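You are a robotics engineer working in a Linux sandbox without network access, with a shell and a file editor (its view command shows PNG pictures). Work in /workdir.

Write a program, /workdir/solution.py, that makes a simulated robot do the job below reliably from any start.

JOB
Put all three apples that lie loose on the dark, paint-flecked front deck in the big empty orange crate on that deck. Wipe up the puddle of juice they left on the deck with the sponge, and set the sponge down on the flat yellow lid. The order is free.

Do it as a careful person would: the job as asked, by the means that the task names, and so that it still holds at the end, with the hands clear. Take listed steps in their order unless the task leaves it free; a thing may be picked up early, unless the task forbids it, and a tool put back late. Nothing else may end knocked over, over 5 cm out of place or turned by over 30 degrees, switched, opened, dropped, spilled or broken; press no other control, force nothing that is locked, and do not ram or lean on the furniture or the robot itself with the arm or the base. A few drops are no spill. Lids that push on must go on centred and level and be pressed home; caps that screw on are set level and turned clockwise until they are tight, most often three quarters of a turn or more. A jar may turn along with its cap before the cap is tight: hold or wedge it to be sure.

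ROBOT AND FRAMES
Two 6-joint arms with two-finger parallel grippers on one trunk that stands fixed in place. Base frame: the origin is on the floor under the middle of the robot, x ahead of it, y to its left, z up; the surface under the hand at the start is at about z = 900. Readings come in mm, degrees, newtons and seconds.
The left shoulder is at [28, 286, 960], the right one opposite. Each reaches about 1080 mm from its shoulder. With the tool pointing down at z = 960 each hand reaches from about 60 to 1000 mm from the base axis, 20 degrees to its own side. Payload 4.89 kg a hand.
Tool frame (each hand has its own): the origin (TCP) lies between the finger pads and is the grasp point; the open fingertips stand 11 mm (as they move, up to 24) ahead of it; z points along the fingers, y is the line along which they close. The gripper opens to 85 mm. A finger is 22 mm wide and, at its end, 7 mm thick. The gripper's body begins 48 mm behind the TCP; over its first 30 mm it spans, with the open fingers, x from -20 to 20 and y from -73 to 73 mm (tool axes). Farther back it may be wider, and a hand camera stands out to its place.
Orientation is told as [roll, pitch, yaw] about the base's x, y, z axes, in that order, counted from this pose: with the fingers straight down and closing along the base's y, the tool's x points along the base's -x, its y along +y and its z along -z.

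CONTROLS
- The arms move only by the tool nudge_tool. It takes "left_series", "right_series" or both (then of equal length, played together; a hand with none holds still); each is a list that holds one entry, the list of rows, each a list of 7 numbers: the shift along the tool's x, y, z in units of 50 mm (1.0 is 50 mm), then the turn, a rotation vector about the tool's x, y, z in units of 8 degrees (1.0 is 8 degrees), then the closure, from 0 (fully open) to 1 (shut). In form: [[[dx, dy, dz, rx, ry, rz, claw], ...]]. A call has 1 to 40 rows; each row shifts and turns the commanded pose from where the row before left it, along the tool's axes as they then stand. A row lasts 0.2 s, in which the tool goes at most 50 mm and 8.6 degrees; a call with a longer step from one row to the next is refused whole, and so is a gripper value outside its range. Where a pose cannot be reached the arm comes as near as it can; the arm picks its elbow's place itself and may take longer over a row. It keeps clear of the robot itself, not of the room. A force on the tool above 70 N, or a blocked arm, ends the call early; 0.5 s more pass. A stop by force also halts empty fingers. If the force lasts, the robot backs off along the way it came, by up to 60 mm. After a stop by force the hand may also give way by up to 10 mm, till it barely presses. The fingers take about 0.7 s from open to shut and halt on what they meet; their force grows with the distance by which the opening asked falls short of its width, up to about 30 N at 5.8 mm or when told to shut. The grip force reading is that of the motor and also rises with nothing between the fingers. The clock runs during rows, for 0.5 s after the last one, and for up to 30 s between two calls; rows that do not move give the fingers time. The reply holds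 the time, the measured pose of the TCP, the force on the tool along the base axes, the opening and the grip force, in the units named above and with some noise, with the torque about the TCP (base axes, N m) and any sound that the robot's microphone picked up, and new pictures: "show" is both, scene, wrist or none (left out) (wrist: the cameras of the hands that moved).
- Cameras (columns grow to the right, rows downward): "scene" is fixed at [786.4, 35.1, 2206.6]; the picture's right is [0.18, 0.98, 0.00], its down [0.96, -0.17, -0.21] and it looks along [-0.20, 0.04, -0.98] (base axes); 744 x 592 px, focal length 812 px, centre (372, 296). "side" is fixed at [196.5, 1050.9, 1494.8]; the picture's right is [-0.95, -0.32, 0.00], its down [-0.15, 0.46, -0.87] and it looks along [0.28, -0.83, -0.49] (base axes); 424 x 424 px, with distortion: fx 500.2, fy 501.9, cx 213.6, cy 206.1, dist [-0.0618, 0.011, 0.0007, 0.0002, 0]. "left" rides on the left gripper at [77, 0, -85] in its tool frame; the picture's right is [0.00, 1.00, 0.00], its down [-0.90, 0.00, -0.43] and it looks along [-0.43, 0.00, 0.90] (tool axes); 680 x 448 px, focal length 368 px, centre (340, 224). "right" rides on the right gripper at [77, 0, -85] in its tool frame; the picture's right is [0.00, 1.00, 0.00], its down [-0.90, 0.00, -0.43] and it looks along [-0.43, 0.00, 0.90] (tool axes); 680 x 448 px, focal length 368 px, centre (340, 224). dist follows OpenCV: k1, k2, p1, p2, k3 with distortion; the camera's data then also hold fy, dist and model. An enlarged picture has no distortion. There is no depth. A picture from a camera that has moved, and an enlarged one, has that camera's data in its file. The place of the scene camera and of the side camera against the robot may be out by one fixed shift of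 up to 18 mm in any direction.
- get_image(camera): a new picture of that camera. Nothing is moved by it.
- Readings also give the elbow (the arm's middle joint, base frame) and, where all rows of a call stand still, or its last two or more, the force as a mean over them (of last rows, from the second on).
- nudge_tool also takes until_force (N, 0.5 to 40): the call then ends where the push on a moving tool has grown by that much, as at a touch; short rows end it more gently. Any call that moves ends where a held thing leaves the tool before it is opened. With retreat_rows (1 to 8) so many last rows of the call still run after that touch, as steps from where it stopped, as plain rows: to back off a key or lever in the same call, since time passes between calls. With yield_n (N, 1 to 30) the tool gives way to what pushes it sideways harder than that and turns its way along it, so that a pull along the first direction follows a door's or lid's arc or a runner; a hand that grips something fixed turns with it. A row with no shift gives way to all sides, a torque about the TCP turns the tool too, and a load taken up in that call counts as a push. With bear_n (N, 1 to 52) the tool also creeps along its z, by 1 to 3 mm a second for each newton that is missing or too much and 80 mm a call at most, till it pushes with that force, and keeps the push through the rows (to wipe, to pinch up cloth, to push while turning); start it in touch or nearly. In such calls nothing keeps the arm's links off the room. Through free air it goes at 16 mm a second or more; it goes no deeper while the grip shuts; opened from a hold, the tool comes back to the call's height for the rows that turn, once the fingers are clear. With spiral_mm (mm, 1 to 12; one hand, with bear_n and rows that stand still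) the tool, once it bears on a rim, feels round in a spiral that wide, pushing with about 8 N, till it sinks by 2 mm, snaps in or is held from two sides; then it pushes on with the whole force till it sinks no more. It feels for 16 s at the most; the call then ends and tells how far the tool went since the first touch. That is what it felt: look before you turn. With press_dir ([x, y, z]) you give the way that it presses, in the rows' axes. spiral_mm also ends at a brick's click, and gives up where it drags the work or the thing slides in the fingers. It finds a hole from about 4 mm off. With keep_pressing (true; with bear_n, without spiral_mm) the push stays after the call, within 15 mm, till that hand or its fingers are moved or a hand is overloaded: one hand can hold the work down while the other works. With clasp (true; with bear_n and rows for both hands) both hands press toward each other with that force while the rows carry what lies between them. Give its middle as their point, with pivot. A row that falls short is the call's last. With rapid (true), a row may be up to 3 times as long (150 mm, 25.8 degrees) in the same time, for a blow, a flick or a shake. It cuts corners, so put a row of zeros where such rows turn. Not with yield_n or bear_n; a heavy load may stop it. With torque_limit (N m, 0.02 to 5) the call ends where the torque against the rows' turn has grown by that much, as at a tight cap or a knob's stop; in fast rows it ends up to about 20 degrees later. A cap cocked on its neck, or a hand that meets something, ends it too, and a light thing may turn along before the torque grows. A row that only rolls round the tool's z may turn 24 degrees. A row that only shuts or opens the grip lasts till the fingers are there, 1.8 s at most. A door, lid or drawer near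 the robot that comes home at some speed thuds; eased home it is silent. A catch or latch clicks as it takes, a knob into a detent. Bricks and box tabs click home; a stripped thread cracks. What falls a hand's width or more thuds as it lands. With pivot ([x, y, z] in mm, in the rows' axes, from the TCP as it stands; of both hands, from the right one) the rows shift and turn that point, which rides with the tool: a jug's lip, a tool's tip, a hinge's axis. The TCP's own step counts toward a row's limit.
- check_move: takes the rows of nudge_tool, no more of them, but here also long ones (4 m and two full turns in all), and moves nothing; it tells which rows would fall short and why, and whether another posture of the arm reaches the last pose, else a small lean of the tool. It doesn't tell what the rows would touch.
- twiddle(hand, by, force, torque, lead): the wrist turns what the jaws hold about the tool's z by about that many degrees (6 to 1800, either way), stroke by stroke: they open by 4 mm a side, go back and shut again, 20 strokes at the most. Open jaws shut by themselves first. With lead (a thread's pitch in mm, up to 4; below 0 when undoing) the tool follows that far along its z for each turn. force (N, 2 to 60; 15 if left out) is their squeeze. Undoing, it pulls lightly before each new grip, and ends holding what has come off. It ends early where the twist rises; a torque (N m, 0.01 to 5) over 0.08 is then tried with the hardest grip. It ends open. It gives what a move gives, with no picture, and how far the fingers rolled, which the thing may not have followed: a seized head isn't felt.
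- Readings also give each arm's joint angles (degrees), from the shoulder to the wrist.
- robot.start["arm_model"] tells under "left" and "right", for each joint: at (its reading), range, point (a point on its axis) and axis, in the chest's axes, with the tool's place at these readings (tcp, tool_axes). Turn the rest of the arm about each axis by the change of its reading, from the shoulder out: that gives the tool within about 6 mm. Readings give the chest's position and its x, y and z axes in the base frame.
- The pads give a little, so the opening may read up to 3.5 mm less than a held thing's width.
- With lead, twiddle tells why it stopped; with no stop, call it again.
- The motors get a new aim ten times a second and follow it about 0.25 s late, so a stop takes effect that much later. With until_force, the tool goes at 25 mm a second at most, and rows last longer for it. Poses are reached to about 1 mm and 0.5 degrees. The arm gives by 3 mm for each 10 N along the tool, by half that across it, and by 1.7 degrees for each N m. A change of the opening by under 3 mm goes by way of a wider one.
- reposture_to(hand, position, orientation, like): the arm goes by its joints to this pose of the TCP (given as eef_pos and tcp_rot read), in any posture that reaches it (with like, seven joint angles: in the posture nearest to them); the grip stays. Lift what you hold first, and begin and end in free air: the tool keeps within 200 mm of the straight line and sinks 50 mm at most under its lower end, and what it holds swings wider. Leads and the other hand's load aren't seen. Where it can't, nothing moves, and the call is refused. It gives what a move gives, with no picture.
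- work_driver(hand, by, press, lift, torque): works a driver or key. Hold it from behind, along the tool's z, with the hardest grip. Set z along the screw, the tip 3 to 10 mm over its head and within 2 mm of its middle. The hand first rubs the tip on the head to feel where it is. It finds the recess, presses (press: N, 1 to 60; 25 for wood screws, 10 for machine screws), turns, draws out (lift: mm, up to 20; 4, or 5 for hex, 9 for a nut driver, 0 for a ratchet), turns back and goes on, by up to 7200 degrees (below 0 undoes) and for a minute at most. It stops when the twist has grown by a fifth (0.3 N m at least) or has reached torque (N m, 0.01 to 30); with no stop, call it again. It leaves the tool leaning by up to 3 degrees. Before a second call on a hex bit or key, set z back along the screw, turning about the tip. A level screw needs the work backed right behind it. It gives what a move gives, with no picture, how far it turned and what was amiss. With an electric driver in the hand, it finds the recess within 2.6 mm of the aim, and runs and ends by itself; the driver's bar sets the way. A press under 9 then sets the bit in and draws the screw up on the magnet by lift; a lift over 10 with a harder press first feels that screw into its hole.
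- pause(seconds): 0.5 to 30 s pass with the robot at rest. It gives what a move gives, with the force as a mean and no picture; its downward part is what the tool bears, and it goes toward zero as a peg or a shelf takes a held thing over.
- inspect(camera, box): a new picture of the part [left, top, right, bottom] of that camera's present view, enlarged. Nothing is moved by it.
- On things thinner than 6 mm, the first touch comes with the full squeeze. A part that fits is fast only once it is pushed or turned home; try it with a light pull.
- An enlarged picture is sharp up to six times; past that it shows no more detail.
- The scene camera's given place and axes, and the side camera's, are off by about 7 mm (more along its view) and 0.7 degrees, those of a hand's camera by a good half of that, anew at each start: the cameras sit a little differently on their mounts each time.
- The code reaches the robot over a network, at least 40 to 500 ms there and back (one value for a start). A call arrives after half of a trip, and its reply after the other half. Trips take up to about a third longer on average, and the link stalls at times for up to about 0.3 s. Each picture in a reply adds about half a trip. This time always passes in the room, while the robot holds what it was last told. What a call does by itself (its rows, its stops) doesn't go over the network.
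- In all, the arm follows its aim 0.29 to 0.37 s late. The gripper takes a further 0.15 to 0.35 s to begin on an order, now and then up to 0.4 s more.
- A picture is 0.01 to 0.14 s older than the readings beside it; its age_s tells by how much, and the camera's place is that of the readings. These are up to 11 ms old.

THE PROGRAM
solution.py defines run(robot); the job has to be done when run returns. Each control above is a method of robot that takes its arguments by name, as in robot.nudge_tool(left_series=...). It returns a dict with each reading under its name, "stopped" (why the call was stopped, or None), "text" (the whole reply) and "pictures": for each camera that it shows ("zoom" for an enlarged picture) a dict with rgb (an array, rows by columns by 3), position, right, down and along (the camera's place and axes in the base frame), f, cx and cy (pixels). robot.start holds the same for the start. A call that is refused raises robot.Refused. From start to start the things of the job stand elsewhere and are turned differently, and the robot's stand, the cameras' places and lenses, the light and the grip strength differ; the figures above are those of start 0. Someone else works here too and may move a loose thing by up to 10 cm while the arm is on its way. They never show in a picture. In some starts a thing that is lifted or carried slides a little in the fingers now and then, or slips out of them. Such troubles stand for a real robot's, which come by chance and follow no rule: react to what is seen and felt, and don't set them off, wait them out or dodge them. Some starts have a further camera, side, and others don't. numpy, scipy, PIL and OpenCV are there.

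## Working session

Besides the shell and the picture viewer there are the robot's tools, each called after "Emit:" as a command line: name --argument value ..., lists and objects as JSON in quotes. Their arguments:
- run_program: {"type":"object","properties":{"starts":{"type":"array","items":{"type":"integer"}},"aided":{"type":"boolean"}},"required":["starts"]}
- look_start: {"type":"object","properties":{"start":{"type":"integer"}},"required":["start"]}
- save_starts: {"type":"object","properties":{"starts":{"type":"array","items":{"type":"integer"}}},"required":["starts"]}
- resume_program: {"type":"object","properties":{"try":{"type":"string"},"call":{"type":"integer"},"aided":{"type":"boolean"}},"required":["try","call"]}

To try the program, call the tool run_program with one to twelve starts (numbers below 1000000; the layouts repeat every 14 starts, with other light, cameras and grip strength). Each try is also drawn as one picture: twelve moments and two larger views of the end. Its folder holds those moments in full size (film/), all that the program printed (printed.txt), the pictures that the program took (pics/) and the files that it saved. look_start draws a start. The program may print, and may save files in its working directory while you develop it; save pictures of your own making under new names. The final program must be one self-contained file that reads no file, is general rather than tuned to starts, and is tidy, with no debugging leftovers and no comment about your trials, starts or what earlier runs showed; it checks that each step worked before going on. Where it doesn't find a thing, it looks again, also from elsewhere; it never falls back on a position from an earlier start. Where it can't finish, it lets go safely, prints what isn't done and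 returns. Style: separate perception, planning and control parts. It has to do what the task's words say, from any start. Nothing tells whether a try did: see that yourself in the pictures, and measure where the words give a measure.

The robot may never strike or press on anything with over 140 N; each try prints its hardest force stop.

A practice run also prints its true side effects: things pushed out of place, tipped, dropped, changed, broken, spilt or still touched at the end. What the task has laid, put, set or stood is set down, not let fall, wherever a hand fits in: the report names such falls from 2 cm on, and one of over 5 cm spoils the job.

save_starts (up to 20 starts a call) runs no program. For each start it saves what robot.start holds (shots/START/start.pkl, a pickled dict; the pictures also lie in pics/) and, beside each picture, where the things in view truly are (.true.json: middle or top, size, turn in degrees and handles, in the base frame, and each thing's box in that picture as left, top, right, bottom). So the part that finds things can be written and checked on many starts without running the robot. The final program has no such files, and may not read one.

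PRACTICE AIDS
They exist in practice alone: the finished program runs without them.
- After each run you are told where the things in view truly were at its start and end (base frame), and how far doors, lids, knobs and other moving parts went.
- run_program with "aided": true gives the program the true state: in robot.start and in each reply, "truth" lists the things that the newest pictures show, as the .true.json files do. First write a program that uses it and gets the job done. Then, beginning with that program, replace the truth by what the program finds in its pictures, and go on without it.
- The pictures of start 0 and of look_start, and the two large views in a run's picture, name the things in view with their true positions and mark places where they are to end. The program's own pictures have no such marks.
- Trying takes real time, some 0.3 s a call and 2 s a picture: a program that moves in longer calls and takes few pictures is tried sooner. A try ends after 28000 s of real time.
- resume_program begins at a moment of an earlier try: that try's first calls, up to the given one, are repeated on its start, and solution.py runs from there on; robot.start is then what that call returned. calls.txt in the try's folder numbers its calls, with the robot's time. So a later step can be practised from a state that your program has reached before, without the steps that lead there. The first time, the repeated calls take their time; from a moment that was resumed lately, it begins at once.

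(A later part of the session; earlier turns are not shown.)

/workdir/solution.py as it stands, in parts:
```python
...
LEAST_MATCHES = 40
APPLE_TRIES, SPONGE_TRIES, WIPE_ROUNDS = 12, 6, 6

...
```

View /workdir/runs/013_start97979/film.png

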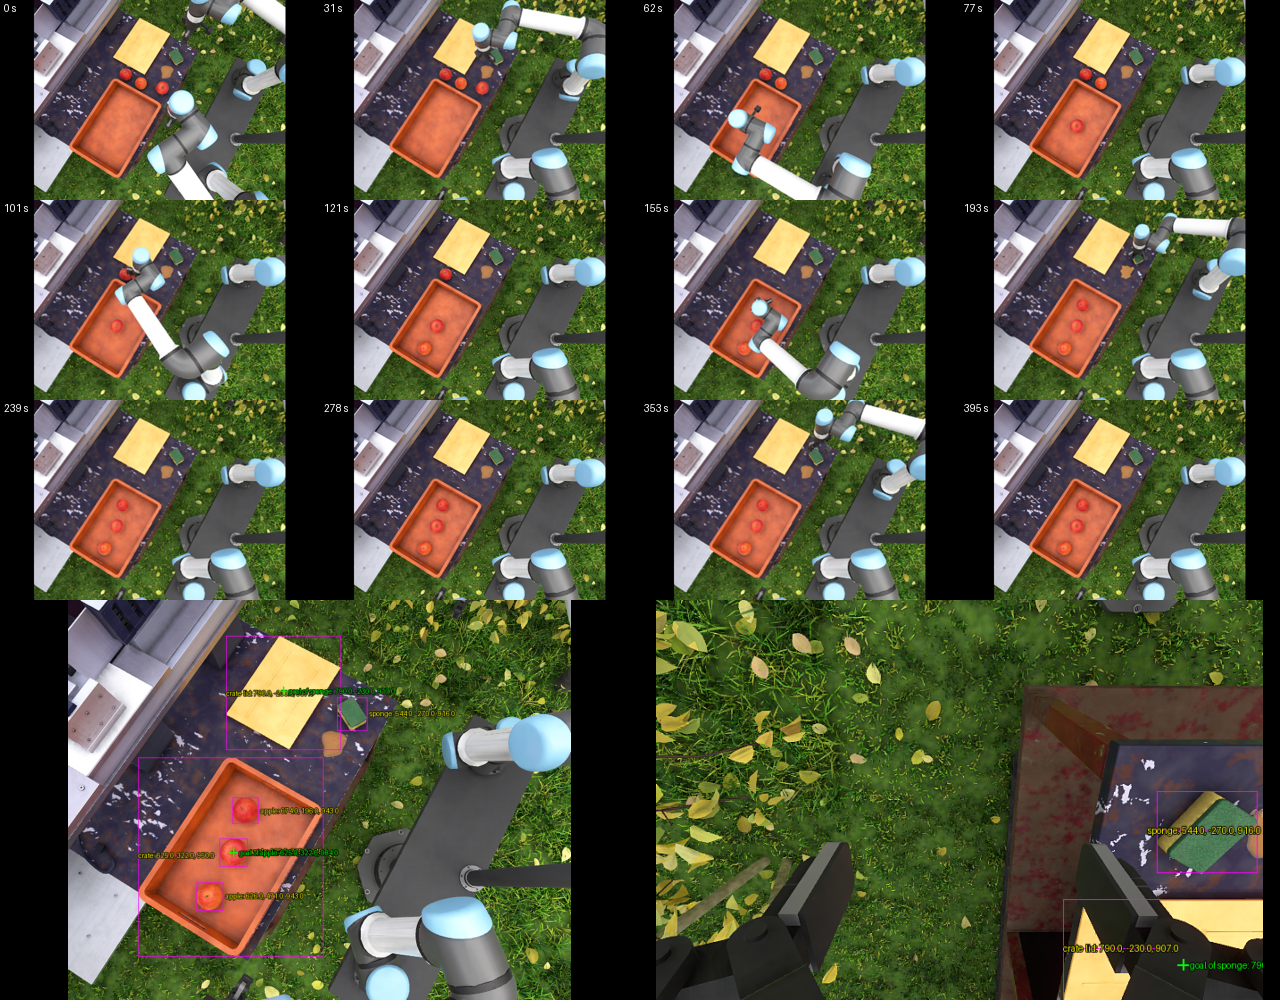

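```bash
cd /workdir; cat src/a_head.py src/c_plan.py; cat dev/logwrap.py; cat dev/build.sh
```

```text
"""Put three apples in the crate, wipe up the juice and leave the sponge on the lid.

The scene camera finds the things and a hand camera measures each one again just
before it is gripped. The cameras' mounting errors are worked out on the spot from
the paint flecks on the deck. Things are set down by touch.

Lengths are in mm, angles in degrees and forces in newtons, in the base frame.
A pose is an array [x, y, z, lean_x, lean_y, yaw]: the hand points down, is turned
by yaw about the vertical and then leant by the rotation vector (lean_x, lean_y, 0).
"""
from dataclasses import dataclass, field, replace
from itertools import combinations, product

import cv2
import numpy as np
from scipy import ndimage, optimize
from scipy.spatial.transform import Rotation

# The things of the job
DECK_Z = 900.0
WORK_AREA = ((280.0, 1160.0), (-640.0, 800.0))      # x and y range that is searched
APPLE_COUNT = 3
APPLE_RADIUS = 39.0
APPLE_MIDDLE = 37.0                                 # above what it rests on
CRATE_SIZE = (490.0, 345.0, 100.0)
CRATE_WALL = 22.0
CRATE_FLOOR = 7.0
LID_SIZE = (352.0, 252.0, 14.0)
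SPONGE_SIZE = (90.0, 60.0, 32.0)


# ======================================================================== geometry

TOOL_DOWN = np.diag([-1.0, 1.0, -1.0])


def make_pose(position, yaw=0.0, lean=(0.0, 0.0)):
    return np.array([*position, *lean, yaw], float)


def tool_axes(poses):
    """The tool's x, y and z as matrix columns, for one pose or an array of them."""
    lean = Rotation.from_rotvec(poses[..., 3:] * [1, 1, 0], degrees=True)
    yaw = Rotation.from_rotvec(poses[..., 3:] * [0, 0, 1], degrees=True)
    return (lean * yaw).as_matrix() @ TOOL_DOWN


def pose_from_reading(position, roll_pitch_yaw):
    turn = Rotation.from_euler("xyz", roll_pitch_yaw, degrees=True)
    up = turn.apply([0.0, 0.0, 1.0])
    lean = Rotation.from_rotvec(
        np.cross([0, 0, 1], up) / np.sinc(np.arccos(min(up[2], 1.0)) / np.pi))
    yaw = (lean.inv() * turn).as_rotvec(degrees=True)[2]
    return make_pose(position, yaw, lean.as_rotvec(degrees=True)[:2])


def backed_off(poses, distance):
    """The poses drawn back along their own fingers."""
    moved = np.array(poses, float)
    moved[..., :3] -= distance * tool_axes(moved)[..., 2]
    return moved


def at_height(poses, z):
    moved = np.array(poses, float)
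    moved[..., 2] = z
    return moved


def heading(angle):
    """Unit vectors in the plane."""
    return np.stack([np.cos(np.radians(angle)), np.sin(np.radians(angle))], axis=-1)


def plane_axes(yaw):
    """Rows: the unit vector of that heading and the one to its left."""
    return heading(np.array([yaw, yaw + 90.0]))


def with_z(points, z):
    points = np.asarray(points, float)[..., :2]
    return np.concatenate([points, np.full(points.shape[:-1] + (1,), z)], axis=-1)


def box_distance(offsets, half_size):
    """Signed distance from a box round the origin, in two or three dimensions."""
    excess = np.abs(offsets) - half_size
    return np.linalg.norm(np.maximum(excess, 0), axis=-1) + np.minimum(excess.max(axis=-1), 0)


@dataclass
class Box:
    """An upright box: the lid or the sponge."""
    xy: np.ndarray
    yaw: float
    size: tuple
    foot: float

    @property
    def top(self):
        return self.foot + self.size[2]

    def corners(self):
        signs = np.array([[1, 1], [-1, 1], [-1, -1], [1, -1]])
        return self.xy + (signs * self.size[:2] / 2) @ plane_axes(self.yaw)

    def local(self, points):
        return (np.asarray(points)[..., :2] - self.xy) @ plane_axes(self.yaw).T

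    def inset(self, points):
        """How far the points lie inside the box's outline, seen from above."""
        return -box_distance(self.local(points), np.array(self.size[:2]) / 2)

    def distance(self, points):
        rise = points[..., 2:] - (self.foot + self.top) / 2
        return box_distance(np.concatenate([self.local(points), rise], axis=-1),
                            np.array(self.size) / 2)

    def shift_from(self, other):
        """The farthest that a corner has moved between two sightings."""
        gaps = np.linalg.norm(self.corners()[:, None] - other.corners(), axis=-1)
        return gaps.min(axis=1).max()


class Crate(Box):
    """An open box, of which only the walls are in the way."""

    def distance(self, points):
        return np.maximum(super().distance(points), self.inset(points) - CRATE_WALL)


@dataclass
class Apple:
    centre: np.ndarray
    outline: np.ndarray = None      # points round its silhouette

    @property
    def xy(self):
        return self.centre[:2]

    @property
    def top(self):
        return self.centre[2] + APPLE_RADIUS

    def distance(self, points):
        return np.linalg.norm(points - self.centre, axis=-1) - APPLE_RADIUS - 2

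    def width(self, directions):
        return np.ptp(directions @ self.outline.T, axis=-1)

    def grip_point(self, closing):
        """Its centre, evened out between two jaws that close along that direction."""
        reach = (self.outline - self.centre) @ closing
        return self.centre + closing * (reach.min() + reach.max()) / 2


@dataclass
class Layout:
    """Where the things were last seen."""
    crate: Crate = None
    lid: Box = None
    sponge: Box = None
    apples: list = field(default_factory=list)
    juice: np.ndarray = None        # points on the puddle

    def in_crate(self, xy):
        return self.crate is not None and self.crate.inset(xy) > CRATE_WALL

    def on_lid(self, xy):
        return self.lid is not None and self.lid.inset(xy) > 0

    def surface_z(self, xy):
        if self.in_crate(xy):
            return DECK_Z + CRATE_FLOOR
        return self.lid.top if self.on_lid(xy) else DECK_Z

    def loose_apples(self):
        return [apple for apple in self.apples if not self.in_crate(apple.xy)]

    def obstacles(self):
        return [thing for thing in (self.crate, self.lid, self.sponge, *self.apples) if thing]


# ======================================================================== planning

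# The open hand as boxes in the tool frame: (x range, y range, z range), each also mirrored in y
HAND_BOXES = (((-12, 12), (42, 52), (-20, 14)),         # fingertip
              ((-14, 14), (42, 64), (-35, -20)),        # finger link
              ((-20, 20), (42, 73), (-48, -35)),        # knuckle
              ((-20, 20), (20, 73), (-78, -48)),        # body
              ((-55, 45), (20, 60), (-110, -80)),       # mounting
              ((55, 100), (0, 25), (-110, -68)))        # camera
HAND_CAMERA = np.array([77.0, 0.0, -85.0])
CAMERA_SIGHT = np.array([-0.21, 0.0, 0.98])     # a line of sight well clear of the fingers
TRAVEL_Z = 1065.0       # at this height the hand and an apple in it pass over everything
STANDOFF = 70.0         # from the last look to the grip
APPLE_SINK = 4.0        # TCP below the apple's middle, which leaves it room to slide
SPONGE_GRIP = 33.0      # TCP above the sponge's foot: the fingertips stay clear of the deck
SPONGE_HANG = 42.0      # the pinched sponge's underside below the TCP


class StepFailed(Exception):
    """A step did not work out; the job looks again and starts it anew."""


def hand_points():
    points = np.array([point for box in HAND_BOXES for point in product(
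        *(np.linspace(low, high, 2 + (high - low) // 25) for low, high in box))])
    return np.vstack([points, points * [1, -1, 1]])


def orientations():
    """The yaws and leans that the planners choose from, as poses at the origin."""
    leans = [size * heading(way) for size in (8, 16, 24, 32) for way in range(0, 360, 30)]
    return np.array([make_pose((0, 0, 0), yaw, lean)
                     for yaw in range(-170, 171, 10) for lean in [(0.0, 0.0), *leans]])


def lean_of(poses):
    return np.linalg.norm(poses[..., 3:5], axis=-1)


def cheapest(poses, cost, what):
    if not np.isfinite(cost).any():
        raise StepFailed(f"there is no pose to {what}")
    return poses[np.argmin(cost)]


class Reach:
    """Tells which poses an arm reaches with its elbow bent and its wrist off the stops."""

    def __init__(self, model, chest):
        point, axis = np.array(model["point"]), np.array(model["axis"])
        wrist = point[6] + axis[6] * ((point[5] - point[6]) @ axis[6])
        self.base = np.add(chest, point[0])
        self.side_offset = (wrist - point[0]) @ axis[1]
        self.span = sum(np.linalg.norm(np.cross(point[end] - point[start], axis[1]))
                        for start, end in ((1, 3), (3, 4)))
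        self.wrist_link = np.linalg.norm(wrist - point[5])
        self.tool_length = np.linalg.norm(model["tcp"] - wrist)

    def allows(self, poses):
        fingers = tool_axes(poses)[..., 2]
        wrist = poses[..., :3] - self.tool_length * fingers - self.base
        radius = np.maximum(np.linalg.norm(wrist[..., :2], axis=-1), abs(self.side_offset))
        bearing = np.degrees(np.arctan2(wrist[..., 1], wrist[..., 0])
                             - np.arcsin(self.side_offset / radius))
        link = np.cross(fingers, with_z(heading(bearing + 90), 0.0))
        forearm_end = wrist - self.wrist_link * link / np.linalg.norm(link, axis=-1, keepdims=True)
        outward = (forearm_end[..., :2] * heading(bearing)).sum(axis=-1)
        stretch = np.hypot(outward, forearm_end[..., 2])
        return (stretch < self.span - 15) & (radius > 280) & (np.abs(poses[..., 5] - bearing) < 150)


def clearance(poses, obstacles):
    """The least gap between the open hand and the obstacles or the deck, for each pose."""
    points = poses[:, None, :3] + hand_points() @ tool_axes(poses).transpose(0, 2, 1)
    gaps = [points[..., 2] - DECK_Z + 8] + [thing.distance(points) for thing in obstacles]
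    return np.min(gaps, axis=(0, 2))


def choose_arm(arms, thing, goal):
    """The arm nearer to the goal, unless the thing is hard for it to reach."""
    grips = orientations() + make_pose((*thing.xy, TRAVEL_Z))
    arms = sorted(arms, key=lambda arm: np.linalg.norm(goal.xy - arm.reach.base[:2]))
    return max(arms, key=lambda arm: min(arm.reach.allows(grips).mean(), 0.1))


def plan_look(reach, target, distance, yaw, yaw_weight=0.03):
    """A pose, near that yaw, from which the hand camera looks steeply down on the target."""
    poses = orientations()
    axes = tool_axes(poses)
    sight = axes @ (CAMERA_SIGHT / np.linalg.norm(CAMERA_SIGHT))
    poses[:, :3] = target - distance * sight - axes @ HAND_CAMERA
    slant = np.degrees(np.arccos(np.clip(-sight[:, 2], -1, 1)))
    cost = slant + 0.2 * lean_of(poses) + yaw_weight * np.abs(poses[:, 5] - yaw)
    usable = reach.allows(poses) & (poses[:, 2] >= TRAVEL_Z)
    return cheapest(poses, np.where(usable, cost, np.inf), "look from")


def plan_apple_grip(reach, apple, layout, yaw, spent):
    """Grip across the narrow side, clear of the neighbours, and unlike the spent grips."""
    poses = orientations()
    poses[:, :3] = at_height(apple.centre, apple.centre[2] - APPLE_SINK)
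    poses = poses[reach.allows(poses) & reach.allows(at_height(poses, TRAVEL_Z))]
    if not len(poses):
        raise StepFailed("the apple is out of reach")
    closing = tool_axes(poses)[..., 1]
    level = with_z(closing, 0.0) / np.linalg.norm(closing[:, :2], axis=1, keepdims=True)
    gap = np.minimum(*(clearance(backed_off(poses, back), layout.obstacles()) for back in (0, 35)))
    cost = ((np.maximum(apple.width(level) - 70, 0) / 4) ** 2
            + (np.maximum(22 - gap, 0) / 6) ** 2
            + (lean_of(poses) / 16) ** 2 + (closing[:, 2] / 0.2) ** 2
            + np.abs(poses[:, 5] - yaw) / 300)
    for grip in spent:
        if apple.distance(grip[:3]) < 0:
            cost += 2 * (np.abs(closing @ tool_axes(grip)[:, 1]) > 0.97)
    return cheapest(poses, np.where(gap > 2, cost, np.inf), "grip the apple")


def turned(pose, angle):
    """The pose turned about the vertical, which keeps a held thing upright."""
    return make_pose(pose[:3], pose[5] + angle, pose[3:5] @ plane_axes(angle))


def plan_apple_place(reach, grip, layout):
    """The pose in which the held apple stands on a roomy spot of the crate's floor."""
    crate = layout.crate
    grid = np.array(list(product(range(-175, 176, 25), range(-100, 101, 25))))
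    spots = crate.xy + grid @ plane_axes(crate.yaw)
    z = DECK_Z + CRATE_FLOOR + APPLE_MIDDLE - APPLE_SINK
    poses = np.array([turned(np.r_[xy, z, grip[3:]], angle)
                      for xy in spots for angle in range(-90, 91, 30)])
    poses = poses[(np.abs(poses[:, 5]) <= 170) & reach.allows(poses)
                  & reach.allows(at_height(poses, TRAVEL_Z))]
    if not len(poses):
        raise StepFailed("the crate is out of reach")
    others = [crate, *layout.apples]
    apple_gap = np.min([thing.distance(poses[:, :3]) for thing in others], axis=0) - APPLE_RADIUS
    gap = np.minimum(clearance(at_height(poses, z + 15), [crate]), apple_gap)
    for apple in layout.apples:
        gap = np.minimum(gap, clearance(poses, [apple]) + 5)
    cost = ((np.maximum(40 - gap, 0) / 10) ** 2 + np.abs(poses[:, 5] - grip[5]) / 120
            + np.linalg.norm(poses[:, :2] - crate.xy, axis=1) / 150)
    return cheapest(poses, np.where(gap > 5, cost, np.inf), "set the apple down")


def plan_sponge_grip(reach, sponge, yaw):
    """Pinch the sponge across its width from straight above."""
    poses = np.array([make_pose((*sponge.xy, sponge.foot + SPONGE_GRIP), sponge.yaw % 180 + turn)
                      for turn in (-180, 0)])
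    usable = reach.allows(backed_off(poses, STANDOFF)) & (np.abs(poses[:, 5]) <= 170)
    return cheapest(poses, np.where(usable, np.abs(poses[:, 5] - yaw), np.inf), "grip the sponge")


def plan_sponge_place(reach, lid, yaw):
    """The pose in which the held sponge lies as near to the lid's middle as the arm reaches."""
    spots = lid.xy + kernel_grid(120, 15).reshape(-1, 2)
    poses = np.array([make_pose((*xy, lid.top + SPONGE_HANG), yaw) for xy in spots])
    usable = reach.allows(backed_off(poses, STANDOFF)) & (lid.inset(spots) > 65)
    cost = np.linalg.norm(spots - lid.xy, axis=1)
    return cheapest(poses, np.where(usable, cost, np.inf), "set the sponge down")


def plan_wipe(reach, juice, obstacles, yaw):
    """Poses that take the sponge broadside to and fro over the puddle, in two lanes."""
    length, width = SPONGE_SIZE[:2]
    plans, cost = [], []
    for angle, margin in product(range(-120, 121, 5), (18, 13, 8)):
        axes = plane_axes(angle)
        low, high = (juice @ axes.T).min(axis=0), (juice @ axes.T).max(axis=0)
        lanes = low[0] - margin + length / 2, high[0] + margin - length / 2
        ends = low[1] - margin - 5, high[1] + margin + 5
        count = max(2, 1 + int(np.ceil((lanes[1] - lanes[0]) / (0.6 * length))))
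        stops = np.array([(lane, end) for lane in np.linspace(*lanes, count)
                          for end in (*ends, ends[0])])
        swept = np.stack(np.meshgrid(np.linspace(low[0] - margin, high[0] + margin, 15),
                                     np.linspace(ends[0] - width / 2, ends[1] + width / 2, 21)), -1)
        gap = min([np.inf] + [thing.distance(with_z(swept @ axes, DECK_Z + 14)).min()
                              for thing in obstacles])
        poses = np.array([make_pose((*xy, DECK_Z + SPONGE_HANG), angle) for xy in stops @ axes])
        plans.append(poses)
        cost.append((max(15 - gap, 0) / 4) ** 2 + (18 - margin) / 5 + abs(angle - yaw) / 120
                    + count if reach.allows(poses).all() else np.inf)
    return cheapest(plans, np.array(cost), "wipe")


def carry_height(start, goal, obstacles, hang):
    """The TCP height at which a load that hangs so far clears all that lies on the way."""
    way = np.linspace(start[:2], goal[:2], 30)
    tops = [thing.top for thing in obstacles
            if thing.distance(with_z(way, thing.top)).min() < 100]
    return max([DECK_Z, *tops]) + hang + 25




# ---- dev only: log every call
import pickle
np.set_printoptions(precision=1, suppress=True, linewidth=200)
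class Spy:
    def __init__(s, robot):
        s._r = robot; s.start = robot.start; s.Refused = robot.Refused; s.log = open('log.txt', 'w'); s.n = 0
        s.truth = robot.start.get('truth')
    def __getattr__(s, name):
        def call(**kw):
            r = getattr(s._r, name)(**kw); s.n += 1
            if r.get('truth'): s.truth = r['truth']
            if name == 'nudge_tool':
                h = 'left' if 'left_series' in kw else 'right'
                o = {k: v for k, v in kw.items() if 'series' not in k}
                print(s.n, 't', r['time'], h[0], len(kw[h + '_series'][0]), o or '', r[h + '_eef_pos'], r[h + '_tcp_rot'], 'F', r[h + '_wrist_force'], 'open', r[h + '_opening'], 'grip', r[h + '_grip_force'], r['stopped'] or '', *[l for l in r['text'].split('\n') if 'sound' in l or 'heard' in l], file=s.log, flush=True)
            else: print(s.n, name, kw, file=s.log, flush=True)
            return r
        return call
_run = run
def run(robot):
    global SPY
    SPY = Spy(robot)
    _solve = Calibration.solve
    def solve(self):
        r = _solve(self); print('   mounts', r, {k: np.round(v, 2).tolist() for k, v in self.mounts.items()}, file=SPY.log, flush=True); return r
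    Calibration.solve = solve
    _pick = Job.pick_apple
    def pick(self, arm, apple, grip):
        print('   grip planned', grip, file=SPY.log, flush=True); _pick(self, arm, apple, grip)
    Job.pick_apple = pick
    _meas = Job.measure_apple
    def meas(self, arm, e, r):
        a = _meas(self, arm, e, r); an = np.arange(0, 180, 5.); w = a.width(with_z(heading(an), 0)); c = tool_axes(arm.pose)[:, 1]
        print('   apple', a.centre, 'grip point', a.grip_point(c), 'w %.1f..%.1f at %.0f, across %.1f' % (w.min(), w.max(), an[w.argmin()], a.width(c)), file=SPY.log, flush=True); return a
    Job.measure_apple = meas
    _run(SPY)
cd /workdir; cat src/a_head.py src/b_perc.py src/c_plan.py src/d_ctrl.py src/e_job.py > solution.py; python3 -c "import ast;ast.parse(open('solution.py').read())"; wc -l solution.py
```

```bash
cd /workdir; cp solution.py dev/clean_013.py; sh dev/build.sh; sed -i 's/APPLE_TRIES, SPONGE_TRIES, WIPE_ROUNDS = 12, 6, 6/APPLE_TRIES, SPONGE_TRIES, WIPE_ROUNDS = 12, 1, 6/' solution.py; cat dev/logwrap.py >> solution.py; sed -n 60,95p runs/013_start97979/calls.txt; head -5 runs/013_start97979/calls.txt
```

```text
1142 solution.py
60 135.6 s nudge_tool
61 137.6 s nudge_tool
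62 139.9 s nudge_tool
63 142.1 s nudge_tool
64 146.3 s nudge_tool
65 146.4 s get_image
66 153.7 s nudge_tool
67 154.8 s nudge_tool
68 156.4 s nudge_tool
69 158.4 s nudge_tool
70 162.0 s nudge_tool
71 162.1 s get_image
72 166.3 s nudge_tool
73 168.1 s nudge_tool
74 168.2 s get_image
75 169.7 s nudge_tool
76 171.9 s nudge_tool
77 173.9 s nudge_tool
78 175.5 s nudge_tool
79 179.5 s nudge_tool
80 180.5 s nudge_tool
81 182.5 s nudge_tool
82 186.1 s nudge_tool
83 192.8 s nudge_tool
84 194.0 s nudge_tool
85 195.8 s nudge_tool
86 197.6 s nudge_tool
87 200.6 s nudge_tool
88 200.7 s get_image
89 204.9 s nudge_tool
90 206.7 s nudge_tool
91 206.8 s get_image
92 208.3 s nudge_tool
93 210.5 s nudge_tool
94 212.5 s nudge_tool
95 214.1 s nudge_tool
1 2.8 s nudge_tool
2 6.6 s nudge_tool
3 6.7 s get_image
4 10.6 s nudge_tool
5 10.7 s get_image
```

Emit:
run_program --starts '[97979]'

```text
start 97979: the program ran to its end; ended at 201 s after 88 calls; force stops 0; side effects: sponge was laid on the spill, not wiped over it; picture: runs/014_start97979/film.png
truly, at the start (base frame, mm): apple middle [510.0, -24.0, 938.0], turned 5.0 degrees; crate middle [625.0, 322.0, 950.0], turned 90.0 degrees; apple middle [650.0, 13.0, 936.0], turned 163.0 degrees; apple middle [769.0, 10.0, 936.0], turned 90.0 degrees; sponge middle [543.0, -271.0, 916.0]; crate lid middle [790.0, -230.0, 907.0], turned 90.0 degrees
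truly, at the end (base frame, mm): apple middle [629.0, 321.0, 945.0], turned 5.0 degrees; crate middle [625.0, 322.0, 950.0], turned 90.0 degrees; apple middle [627.0, 471.0, 943.0], turned 162.0 degrees; apple middle [674.0, 197.0, 943.0], turned 1.0 degrees; sponge middle [542.0, -274.0, 916.0]; crate lid middle [790.0, -230.0, 907.0], turned 90.0 degrees
an apple is set down in the crate
an apple is set down in the crate
an apple is set down in the crate
use_sponge broke off: the right hand did not arrive (None)
not done: the juice is not wiped up; the sponge is not seen on the lid
```

```bash
cd /workdir; tail -32 runs/014_start97979/log.txt
```

```text
58 get_image {'camera': 'left'}
   apple [764.5   6.4 937. ] grip point [764.4   6.4 937. ] w 59.3..76.2 at 60, across 76.2
59 t 133.5 l 6 {'until_force': 6} [761.1, -1.5, 977.3] [-0.1, -16.1, 60.1] F [-0.5, -0.4, -0.4] open 85.3 grip 0.1 
60 t 135.5 l 6 {'until_force': 6} [763.6, 7.4, 954.3] [0.2, -15.6, 60.0] F [-0.9, -0.2, -0.2] open 85.3 grip 0.1 
61 t 137.3 l 5 {'until_force': 6} [767.5, 11.7, 931.3] [-0.1, -16.1, 59.6] F [-0.1, 0.8, -0.3] open 85.3 grip 0.1 
62 t 139.7 l 2  [767.4, 11.6, 931.9] [-0.1, -16.1, 59.6] F [0.9, -0.3, 0.4] open 78.6 grip 21.7 
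63 t 141.9 l 7  [767.7, 10.1, 1066.2] [-0.1, -16.1, 59.6] F [0.9, 0.1, -2.6] open 78.6 grip 21.1 
64 t 146.1 l 17  [675.2, 197.1, 1064.5] [0.1, -15.8, -30.0] F [-0.9, -0.3, -2.1] open 78.6 grip 21.8 
65 get_image {'camera': 'scene'}
66 t 153.3 l 33 {'until_force': 3} [675.0, 196.9, 939.1] [0.1, -15.8, -29.9] F [1.6, -0.1, 0.5] open 78.6 grip 21.7 stopped in row 31 (left hand): the force on the tool changed by as much as was asked; the commanded pose now lies on the row's line, as far along as the tool got
67 t 154.4 l 5 {'until_force': 3} [675.1, 196.9, 939.1] [0.0, -16.0, -29.9] F [-0.2, 0.8, -1.5] open 78.6 grip 22.0 stopped in row 2 (left hand): the force on the tool changed by as much as was asked; the commanded pose now lies on the row's line, as far along as the tool got
68 t 156.0 l 2  [674.7, 197.3, 939.1] [0.0, -15.9, -29.9] F [0.1, 0.2, 0.2] open 85.3 grip 0.1 
69 t 158.0 l 6  [674.3, 196.7, 1064.2] [0.1, -16.1, -29.9] F [-0.1, 0.3, 0.3] open 85.3 grip 0.1 
70 t 161.6 l 14  [390.5, 592.9, 1199.0] [-0.3, -0.1, 0.0] F [0.2, 0.6, -0.3] open 85.3 grip 0.1 
71 get_image {'camera': 'scene'}
72 t 165.8 r 11  [543.7, -274.2, 1063.8] [-0.2, 0.1, -29.2] F [-0.7, 0.2, -0.8] open 85.2 grip 0.1 
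73 t 167.6 r 5  [542.1, -268.0, 1002.3] [0.0, 0.1, -29.2] F [-0.1, 0.0, 0.4] open 85.2 grip 0.1 
74 get_image {'camera': 'right'}
75 t 169.2 r 3  [545.0, -270.1, 964.2] [0.0, -0.4, -30.2] F [-0.1, 0.2, -0.1] open 85.2 grip 0.0 
76 t 171.4 r 7 {'until_force': 4} [543.0, -272.5, 933.1] [0.2, 0.2, -29.7] F [-0.4, 0.0, 0.1] open 85.2 grip 0.0 
77 t 173.2 r 2  [543.4, -272.7, 935.2] [0.1, 0.2, -29.6] F [-0.7, -0.7, 5.6] open 41.5 grip 7.7 
78 t 174.8 r 4  [542.2, -271.1, 977.5] [0.1, 0.2, -29.7] F [1.0, -0.5, -0.2] open 40.9 grip 5.5 
79 t 178.8 r 21  [943.9, -373.2, 981.9] [0.2, -0.5, -29.6] F [-0.3, 0.5, -0.1] open 40.9 grip 6.5 
80 t 179.8 r 8  [944.2, -374.3, 981.6] [0.2, -0.5, -29.6] F [0.3, -0.7, -0.8] open 40.9 grip 6.2 
81 t 181.8 r 6  [894.3, -375.8, 1063.7] [0.2, -0.5, -29.6] F [0.1, 0.3, -0.1] open 40.9 grip 6.0 
82 t 185.4 r 14  [543.8, -270.2, 1065.8] [0.2, 0.0, -29.7] F [0.9, -0.6, -0.6] open 40.9 grip 6.1 
83 t 192.4 r 34 {'until_force': 3} [542.9, -274.4, 940.2] [0.4, 0.6, -29.7] F [-0.8, -0.2, 1.4] open 41.2 grip 7.2 stopped in row 31 (right hand): the force on the tool changed by as much as was asked; the commanded pose now lies on the row's line, as far along as the tool got
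84 t 193.7 r 6 {'until_force': 3} [542.9, -273.9, 938.5] [0.4, 0.6, -29.7] F [-0.1, 0.1, 2.1] open 41.4 grip 7.7 stopped in row 3 (right hand): the force on the tool changed by as much as was asked; the commanded pose now lies on the row's line, as far along as the tool got
85 t 195.5 r 2  [542.3, -273.7, 937.7] [0.2, 0.3, -29.7] F [-0.3, 0.8, 0.1] open 85.1 grip 0.0 
86 t 197.3 r 5  [544.5, -273.3, 1064.0] [0.2, 0.3, -29.7] F [0.1, -0.4, -0.9] open 85.1 grip 0.1 
87 t 200.4 r 11  [389.9, -589.9, 1203.7] [-0.2, 0.2, 0.1] F [-0.1, 0.1, 0.3] open 85.1 grip 0.0 
88 get_image {'camera': 'scene'}
```

```bash
cd /workdir; cat src/b_perc.py
```

```text
# ====================================================================== perception

class View:
    """A picture and its camera, corrected by a mounting error (shift and turn)."""

    def __init__(self, picture, mount, on_hand=False):
        axes = np.column_stack([picture[name] for name in ("right", "down", "along")])
        self.rgb = np.ascontiguousarray(picture["rgb"])
        self.position = picture["position"] + axes @ mount[:3]
        self.axes = axes @ Rotation.from_rotvec(mount[3:], degrees=True).as_matrix()
        self.focal = picture["f"]
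        self.middle = np.array([picture["cx"], picture["cy"]]) - 0.5
        self.on_hand = on_hand

    def project(self, points):
        local = (points - self.position) @ self.axes
        return self.middle + self.focal * local[..., :2] / np.maximum(local[..., 2:], 1.0)

    def onto_level(self, points, z):
        """Where the lines of sight through these points meet the level z."""
        rays = points - self.position
        return self.position + rays * (z - self.position[2]) / rays[..., 2:]

    def locate(self, pixels, z):
        rays = with_z((pixels - self.middle) / self.focal, 1.0) @ self.axes.T
        return self.onto_level(self.position + rays, z)

    def sample(self, points):
        """Colours (0 to 1) at a 2-D array of points, and which of them are in view."""
        pixels = self.project(points).astype(np.float32)
        seen = ((pixels >= 0) & (pixels <= np.array(self.rgb.shape[1::-1]) - 1)).all(axis=-1)
        if self.on_hand:
            slopes = (pixels - self.middle) / self.focal
            seen &= (np.abs(slopes[..., 0]) < 0.27) | (slopes[..., 1] < 0.16)    # not the fingers
        colours = cv2.remap(self.rgb.astype(np.float32) / 255, pixels.clip(-1, 1e4), None,
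                            cv2.INTER_LINEAR, borderMode=cv2.BORDER_REPLICATE)
        return colours, seen


class TopView:
    """A view redrawn as a map of one level: columns run along x, rows along y."""

    def __init__(self, view, z, step, area=WORK_AREA):
        self.view, self.z, self.step = view, z, step
        self.origin = np.array([area[0][0], area[1][0]])
        self.xy = np.stack(np.meshgrid(*(np.arange(*span, step) for span in area)), axis=-1)
        self.rgb, self.seen = view.sample(with_z(self.xy, z))
        hue, self.saturation, self.value = cv2.split(cv2.cvtColor(self.rgb, cv2.COLOR_RGB2HSV))
        self.hue = (hue + 40) % 360 - 40

    def coloured(self, hues, saturation, value):
        return (self.seen & (self.hue > hues[0]) & (self.hue < hues[1])
                & (self.saturation > saturation) & (self.value > value))

    def silhouette(self, box):
        """A mask of what the box covers in this view."""
        corners = np.vstack([with_z(box.corners(), z) for z in (box.foot, box.top)])
        cells = (self.view.onto_level(corners, self.z)[:, :2] - self.origin) / self.step
        mask = np.zeros(self.seen.shape, np.uint8)
        hull = cv2.convexHull(np.round(cells * 16).astype(np.int32))
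        return cv2.fillConvexPoly(mask, hull, 255, cv2.LINE_AA, shift=4)


# Colours as (range of hue, least saturation, least value)
CRATE_ORANGE = ((0, 36), 0.42, 0.25)
APPLE_SKIN = ((-20, 50), 0.40, 0.35)
APPLE_RED = ((-20, 21), 0.45, 0.35)
LID_YELLOW = ((32, 78), 0.06, 0.55)
SPONGE_GREEN = ((108, 165), 0.22, 0.20)
SPONGE_FOAM = ((39, 66), 0.25, 0.45)
JUICE_TAN = ((22, 64), 0.27, 0.48)
DECK_BLUE = ((205, 310), 0.10, 0.10)
DECK_TINT = np.array([1.13, 1.0, 1.29])     # red, green and blue, as parts of the green
LEAST_ROUNDNESS = 0.53
LEAST_EDGE = 0.6        # the part of an apple's outline that has to show


def area_round(xy, reach):
    return tuple((c - reach, c + reach) for c in xy[:2])


def kernel_grid(reach, step):
    ticks = np.arange(-np.ceil(reach / step), np.ceil(reach / step) + 1) * step
    return np.stack(np.meshgrid(ticks, ticks), axis=-1)


def correlate(image, kernel):
    return cv2.filter2D(image.astype(np.float32), -1, kernel.astype(np.float32),
                        borderType=cv2.BORDER_CONSTANT)


def white_balance(top):
    """A colour table that gives the deck its own tint back and leaves clipped highlights alone."""
    dull = top.seen & (top.value < 0.7) & (top.saturation < 0.5)
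    deck = top.rgb[dull & (top.rgb[..., 2] > top.rgb[..., 1])]
    colour = np.median(deck, axis=0) if len(deck) > 0.1 * top.seen.sum() else DECK_TINT
    gains = np.clip(DECK_TINT * colour[1] / colour, 0.8, 1.2)
    table = [np.interp(range(256), (0, 210, 255), (0, 210 * gain, 255)) for gain in gains]
    return np.dstack(table).round().astype(np.uint8)


class Calibration:
    """Finds the cameras' colour casts, and the mounts that make the deck's flecks agree."""

    SPREAD = {"scene": (10.0, 0.6), "left": (3.0, 0.35), "right": (3.0, 0.35)}
    MATCH_NOISE = 1.0
    MATCH_RANGE = 60.0

    def __init__(self):
        self.mounts = {camera: np.zeros(6) for camera in self.SPREAD}
        self.colour_tables = {}
        self.shots = []

    def view(self, camera, picture):
        if camera in self.colour_tables:
            picture = dict(picture, rgb=cv2.LUT(picture["rgb"], self.colour_tables[camera]))
        return View(picture, self.mounts[camera], on_hand=camera != "scene")

    def add(self, camera, picture):
        """Take the camera's colour cast and the deck's flecks from a picture."""
        raw = View(picture, self.mounts[camera], on_hand=camera != "scene")
        area = area_round(raw.locate(raw.middle, DECK_Z), 380)
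        self.colour_tables[camera] = white_balance(TopView(raw, DECK_Z, 4.0, area))
        view = self.view(camera, picture)
        top = TopView(view, DECK_Z, 1.0, area)
        deck = cv2.blur(top.coloured(*DECK_BLUE).astype(np.float32), (31, 31)) > 0.4
        clutter = ~top.seen | (top.saturation > 0.55) | top.coloured(*SPONGE_GREEN)
        usable = deck & (cv2.blur(clutter.astype(np.float32), (21, 21)) < 0.02)
        grey = (255 * top.rgb.min(axis=-1)).astype(np.uint8)
        marks, descriptors = cv2.SIFT_create(600, enable_precise_upscale=True).detectAndCompute(
            grey, usable.astype(np.uint8))
        if len(marks) >= 2:
            places = top.origin + np.array([mark.pt for mark in marks])
            self.shots.append(dict(camera=camera, picture=picture, descriptors=descriptors,
                                   places=places, pixels=view.project(with_z(places, DECK_Z))))

    def solve(self):
        """Update the mounts; tell for each camera how many matches bear its mount out."""
        pairs = [(a, b, *self._match(self.shots[a], self.shots[b]))
                 for a, b in combinations(range(len(self.shots)), 2)
                 if not self.shots[a]["camera"] == self.shots[b]["camera"] == "scene"]
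        spread = np.repeat(list(self.SPREAD.values()), 3)
        support = dict.fromkeys(self.SPREAD, 0)
        if not any(len(pair[2]) for pair in pairs):
            return support

        def misfits(errors):
            mounts = dict(zip(self.SPREAD, (errors * spread).reshape(-1, 6)))
            places = [View(shot["picture"], mounts[shot["camera"]]).locate(shot["pixels"], DECK_Z)
                      for shot in self.shots]
            return [(places[a][i] - places[b][j])[:, :2] for a, b, i, j in pairs]

        def residuals(errors, weights):
            return np.r_[(np.vstack(misfits(errors)) * weights).ravel() / self.MATCH_NOISE, errors]

        errors = np.concatenate(list(self.mounts.values())) / spread
        for scale in (20, 8, 4, 2, 1, 0.7, 0.7):
            gaps = np.linalg.norm(np.vstack(misfits(errors)), axis=1, keepdims=True)
            errors = optimize.least_squares(
                residuals, errors, args=(1 / (1 + (gaps / scale) ** 2),), max_nfev=3).x
        self.mounts = dict(zip(self.SPREAD, (errors * spread).reshape(-1, 6)))
        for (a, b, _, _), misfit in zip(pairs, misfits(errors)):
            for camera in {self.shots[a]["camera"], self.shots[b]["camera"]}:
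                support[camera] += int((np.linalg.norm(misfit, axis=1) < 1.0).sum())
        return support

    def _match(self, first, second):
        ranked = cv2.BFMatcher().knnMatch(first["descriptors"], second["descriptors"], k=2)
        i, j = np.array([(best.queryIdx, best.trainIdx) for best, other in ranked
                         if best.distance < 0.75 * other.distance], int).reshape(-1, 2).T
        near = np.linalg.norm(first["places"][i] - second["places"][j], axis=1) < self.MATCH_RANGE
        return i[near], j[near]


def fit_box(view, model, colour, least_cover, step=2.0, area=WORK_AREA, ignore=()):
    """Move the model box over the most of that colour; None if too little of it shows."""
    top = TopView(view, model.top, step, area)
    own = top.coloured(*colour)
    for other in filter(None, ignore):
        own &= top.silhouette(other) == 0
    evidence = np.where(own, 1.0, -0.5 * top.seen).astype(np.float32)

    coarse, grid = evidence[::2, ::2], kernel_grid(np.hypot(*model.size[:2]) / 2, 2 * step)
    guesses = []
    for yaw in range(0, 180, 6):
        score = correlate(coarse, replace(model, xy=np.zeros(2), yaw=yaw).inset(grid) > 0)
        cell = np.unravel_index(score.argmax(), score.shape)
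        guesses.append((score[cell], *top.xy[::2, ::2][cell], yaw))
    guess = np.array(max(guesses)[1:])

    def placed(values):
        return replace(model, xy=values[:2], yaw=values[2])

    def cost(values):
        return -float((top.silhouette(placed(values)) * evidence).sum())

    for size in (4.0, 1.5):
        simplex = guess + size * np.vstack([np.zeros(3), np.diag([step, step, 1.0])])
        guess = optimize.minimize(cost, guess, method="Nelder-Mead", options=dict(
            initial_simplex=simplex, xatol=0.1, fatol=np.inf, maxfev=120)).x
    box = placed(guess)
    cover = own[top.silhouette(box) > 0].sum() * step ** 2 / (box.size[0] * box.size[1])
    return box if cover > least_cover else None


def find_crate(view):
    return fit_box(view, Crate(None, 0.0, CRATE_SIZE, DECK_Z), CRATE_ORANGE, 0.45)


def find_lid(view, layout):
    return fit_box(view, Box(None, 0.0, LID_SIZE, DECK_Z), LID_YELLOW, 0.45, ignore=[layout.crate])


def find_sponge(view, layout, area=WORK_AREA):
    """The sponge by its green face or, turned over, by its yellow foam."""
    step = 2.0 if area is WORK_AREA else 1.0
    face = Box(None, 0.0, (*SPONGE_SIZE[:2], 0.0), DECK_Z + SPONGE_SIZE[2])
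    found = fit_box(view, face, SPONGE_GREEN, 0.6, step, area)
    if found is None and layout.lid is not None:
        found = fit_box(view, face, SPONGE_FOAM, 0.75, step, area, ignore=[layout.lid])
    if found is None:
        return None
    foot = layout.surface_z(found.xy)
    middle = view.onto_level(with_z(found.xy, found.top), foot + SPONGE_SIZE[2])
    return Box(middle[:2], found.yaw, SPONGE_SIZE, foot)


def roundness(top):
    """For each cell, how much of an apple-sized ring round it is edges that follow it."""
    smooth = cv2.GaussianBlur(top.rgb, (0, 0), 0.8)
    gx, gy = (cv2.Sobel(smooth, -1, dx, 1 - dx) for dx in (1, 0))
    xx, yy, xy = ((a * b).sum(axis=-1) * top.seen for a, b in ((gx, gx), (gy, gy), (gx, gy)))
    strength = xx + yy + 0.1 ** 2
    grid = kernel_grid(APPLE_RADIUS + 10, top.step)
    ring = np.exp(-0.5 * ((np.linalg.norm(grid, axis=-1) - APPLE_RADIUS - 1) / 3.0) ** 2)
    ring, twice = ring / ring.sum(), 2 * np.arctan2(grid[..., 1], grid[..., 0])
    return (correlate((xx - yy) / strength, ring * np.cos(twice))
            + correlate(2 * xy / strength, ring * np.sin(twice)))


def find_apples(view, layout, area=WORK_AREA):
    """The round, red things in view, clearest first."""
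    top = TopView(view, DECK_Z + APPLE_MIDDLE, 2.0, area)
    disc = np.linalg.norm(kernel_grid(30, top.step), axis=-1) <= 30
    skin, red = (correlate(top.coloured(*colour), disc / disc.sum())
                 for colour in (APPLE_SKIN, APPLE_RED))
    score = roundness(top) * (skin > 0.8) * (red > 0.15)
    apples = []
    while score.max() > LEAST_ROUNDNESS and len(apples) < APPLE_COUNT:
        xy = top.xy[np.unravel_index(score.argmax(), score.shape)]
        score[np.linalg.norm(top.xy - xy, axis=-1) < 1.6 * APPLE_RADIUS] = 0
        z = layout.surface_z(xy) + APPLE_MIDDLE
        apples.append(Apple(view.onto_level(with_z(xy, top.z), z)))
    return apples


def trace_apple(view, expected, tolerance):
    """Fit a smooth outline to the edge where the red ends; None if no apple is about there."""
    angles = np.arange(0.0, 360.0, 3.0)
    harmonics = np.column_stack([np.ones(len(angles))] + [heading(n * angles) for n in range(1, 5)])
    stiffness = np.diag([0, 0, 0, 0.1, 0.1, 0.3, 0.3, 0.5, 0.5])
    middle, radius = expected, APPLE_RADIUS
    for reach in (15.0, 8.0, 5.0):
        sight = (middle - view.position) / np.linalg.norm(middle - view.position)
        across = np.cross(sight, view.axes[:, 1])
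        across /= np.linalg.norm(across)
        spokes = heading(angles) @ np.array([across, np.cross(sight, across)])
        radii = np.arange(radius - reach, radius + reach + 1, 0.2)
        colours, seen = view.sample(middle + spokes[:, None] * radii[:, None])
        fall = -ndimage.gaussian_filter1d(colours[..., 0] - colours[..., 1], 3, axis=1, order=1)
        edge, strength = radii[fall.argmax(axis=1)], fall.max(axis=1) * seen.all(axis=1)
        weights = trust = np.clip(strength / (np.percentile(strength, 70) + 1e-6), 0.01, 1) ** 2
        for scale in (4.0, 2.0, 1.0, 0.7, 0.7):
            weighted = harmonics.T * weights
            terms = np.linalg.solve(weighted @ harmonics + stiffness * reach, weighted @ edge)
            misfit = harmonics @ terms - edge
            weights = trust / (1 + (misfit / scale) ** 2) ** 2
        outline = middle + spokes * (harmonics @ terms)[:, None]
        middle, radius = middle + terms[1:3] @ spokes[[0, len(angles) // 4]], terms[0]
        if abs(radius - APPLE_RADIUS) > 9:
            return None
    on_edge = (np.abs(misfit) < 1.0) & (strength > 0.008)
    if on_edge.mean() < LEAST_EDGE or np.linalg.norm(middle - expected) > tolerance:
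        return None
    centre, distance = view.onto_level(middle, expected[2]), np.linalg.norm(middle - view.position)
    return Apple(centre, centre + (outline - middle) * distance / np.hypot(distance, radius))


def find_juice(view, layout, area=WORK_AREA, least_area=600.0):
    """Points on the largest tan patch that lies on the bare deck, or None."""
    top = TopView(view, DECK_Z, 2.0, area)
    tan = top.coloured(*JUICE_TAN)
    for box in (layout.crate, layout.lid, layout.sponge):
        if box is not None:
            tan &= top.silhouette(replace(box, size=tuple(np.add(box.size, (8, 8, 0))))) == 0
    for apple in layout.apples:
        shadow = view.onto_level(apple.centre, DECK_Z)[:2]
        tan &= np.linalg.norm(top.xy - shadow, axis=-1) > APPLE_RADIUS + 8
    labels, _ = ndimage.label(ndimage.binary_opening(tan, iterations=2))
    sizes = np.bincount(labels.ravel())[1:] * top.step ** 2
    for index in np.argsort(-sizes)[:(sizes >= least_area).sum()]:
        patch = labels == index + 1
        border = ndimage.binary_dilation(patch, iterations=10) & ~patch
        if sizes[index] < 30000 and top.coloured(*DECK_BLUE)[border].mean() > 0.2:
            return top.xy[patch]
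    return None


def juice_removed(before, after, juice):
    """The area round the puddle that has lost brown tint between two views, in mm2."""
    area = tuple(zip(juice.min(axis=0) - 25, juice.max(axis=0) + 25))
    tints = []
    for view in (before, after):
        top = TopView(view, DECK_Z, 1.0, area)
        red, _, blue = cv2.split(cv2.GaussianBlur(top.rgb, (0, 0), 2.5))
        tints.append((red - blue) / (red + blue + 0.05))
    change = tints[0] - tints[1]
    return int((change[top.seen] - np.percentile(change, 15) > 0.02).sum())


def find_layout(view):
    layout = Layout()
    complete_layout(layout, view)
    return layout


def complete_layout(layout, view):
    """Add to the layout what another view shows of the things that it lacks."""
    layout.crate = layout.crate or find_crate(view)
    layout.lid = layout.lid or find_lid(view, layout)
    layout.sponge = layout.sponge or find_sponge(view, layout)
    for apple in find_apples(view, layout):
        if all(known.distance(apple.centre) > 20 for known in layout.apples):
            layout.apples.append(apple)
    if layout.juice is None:
        layout.juice = find_juice(view, layout)
```

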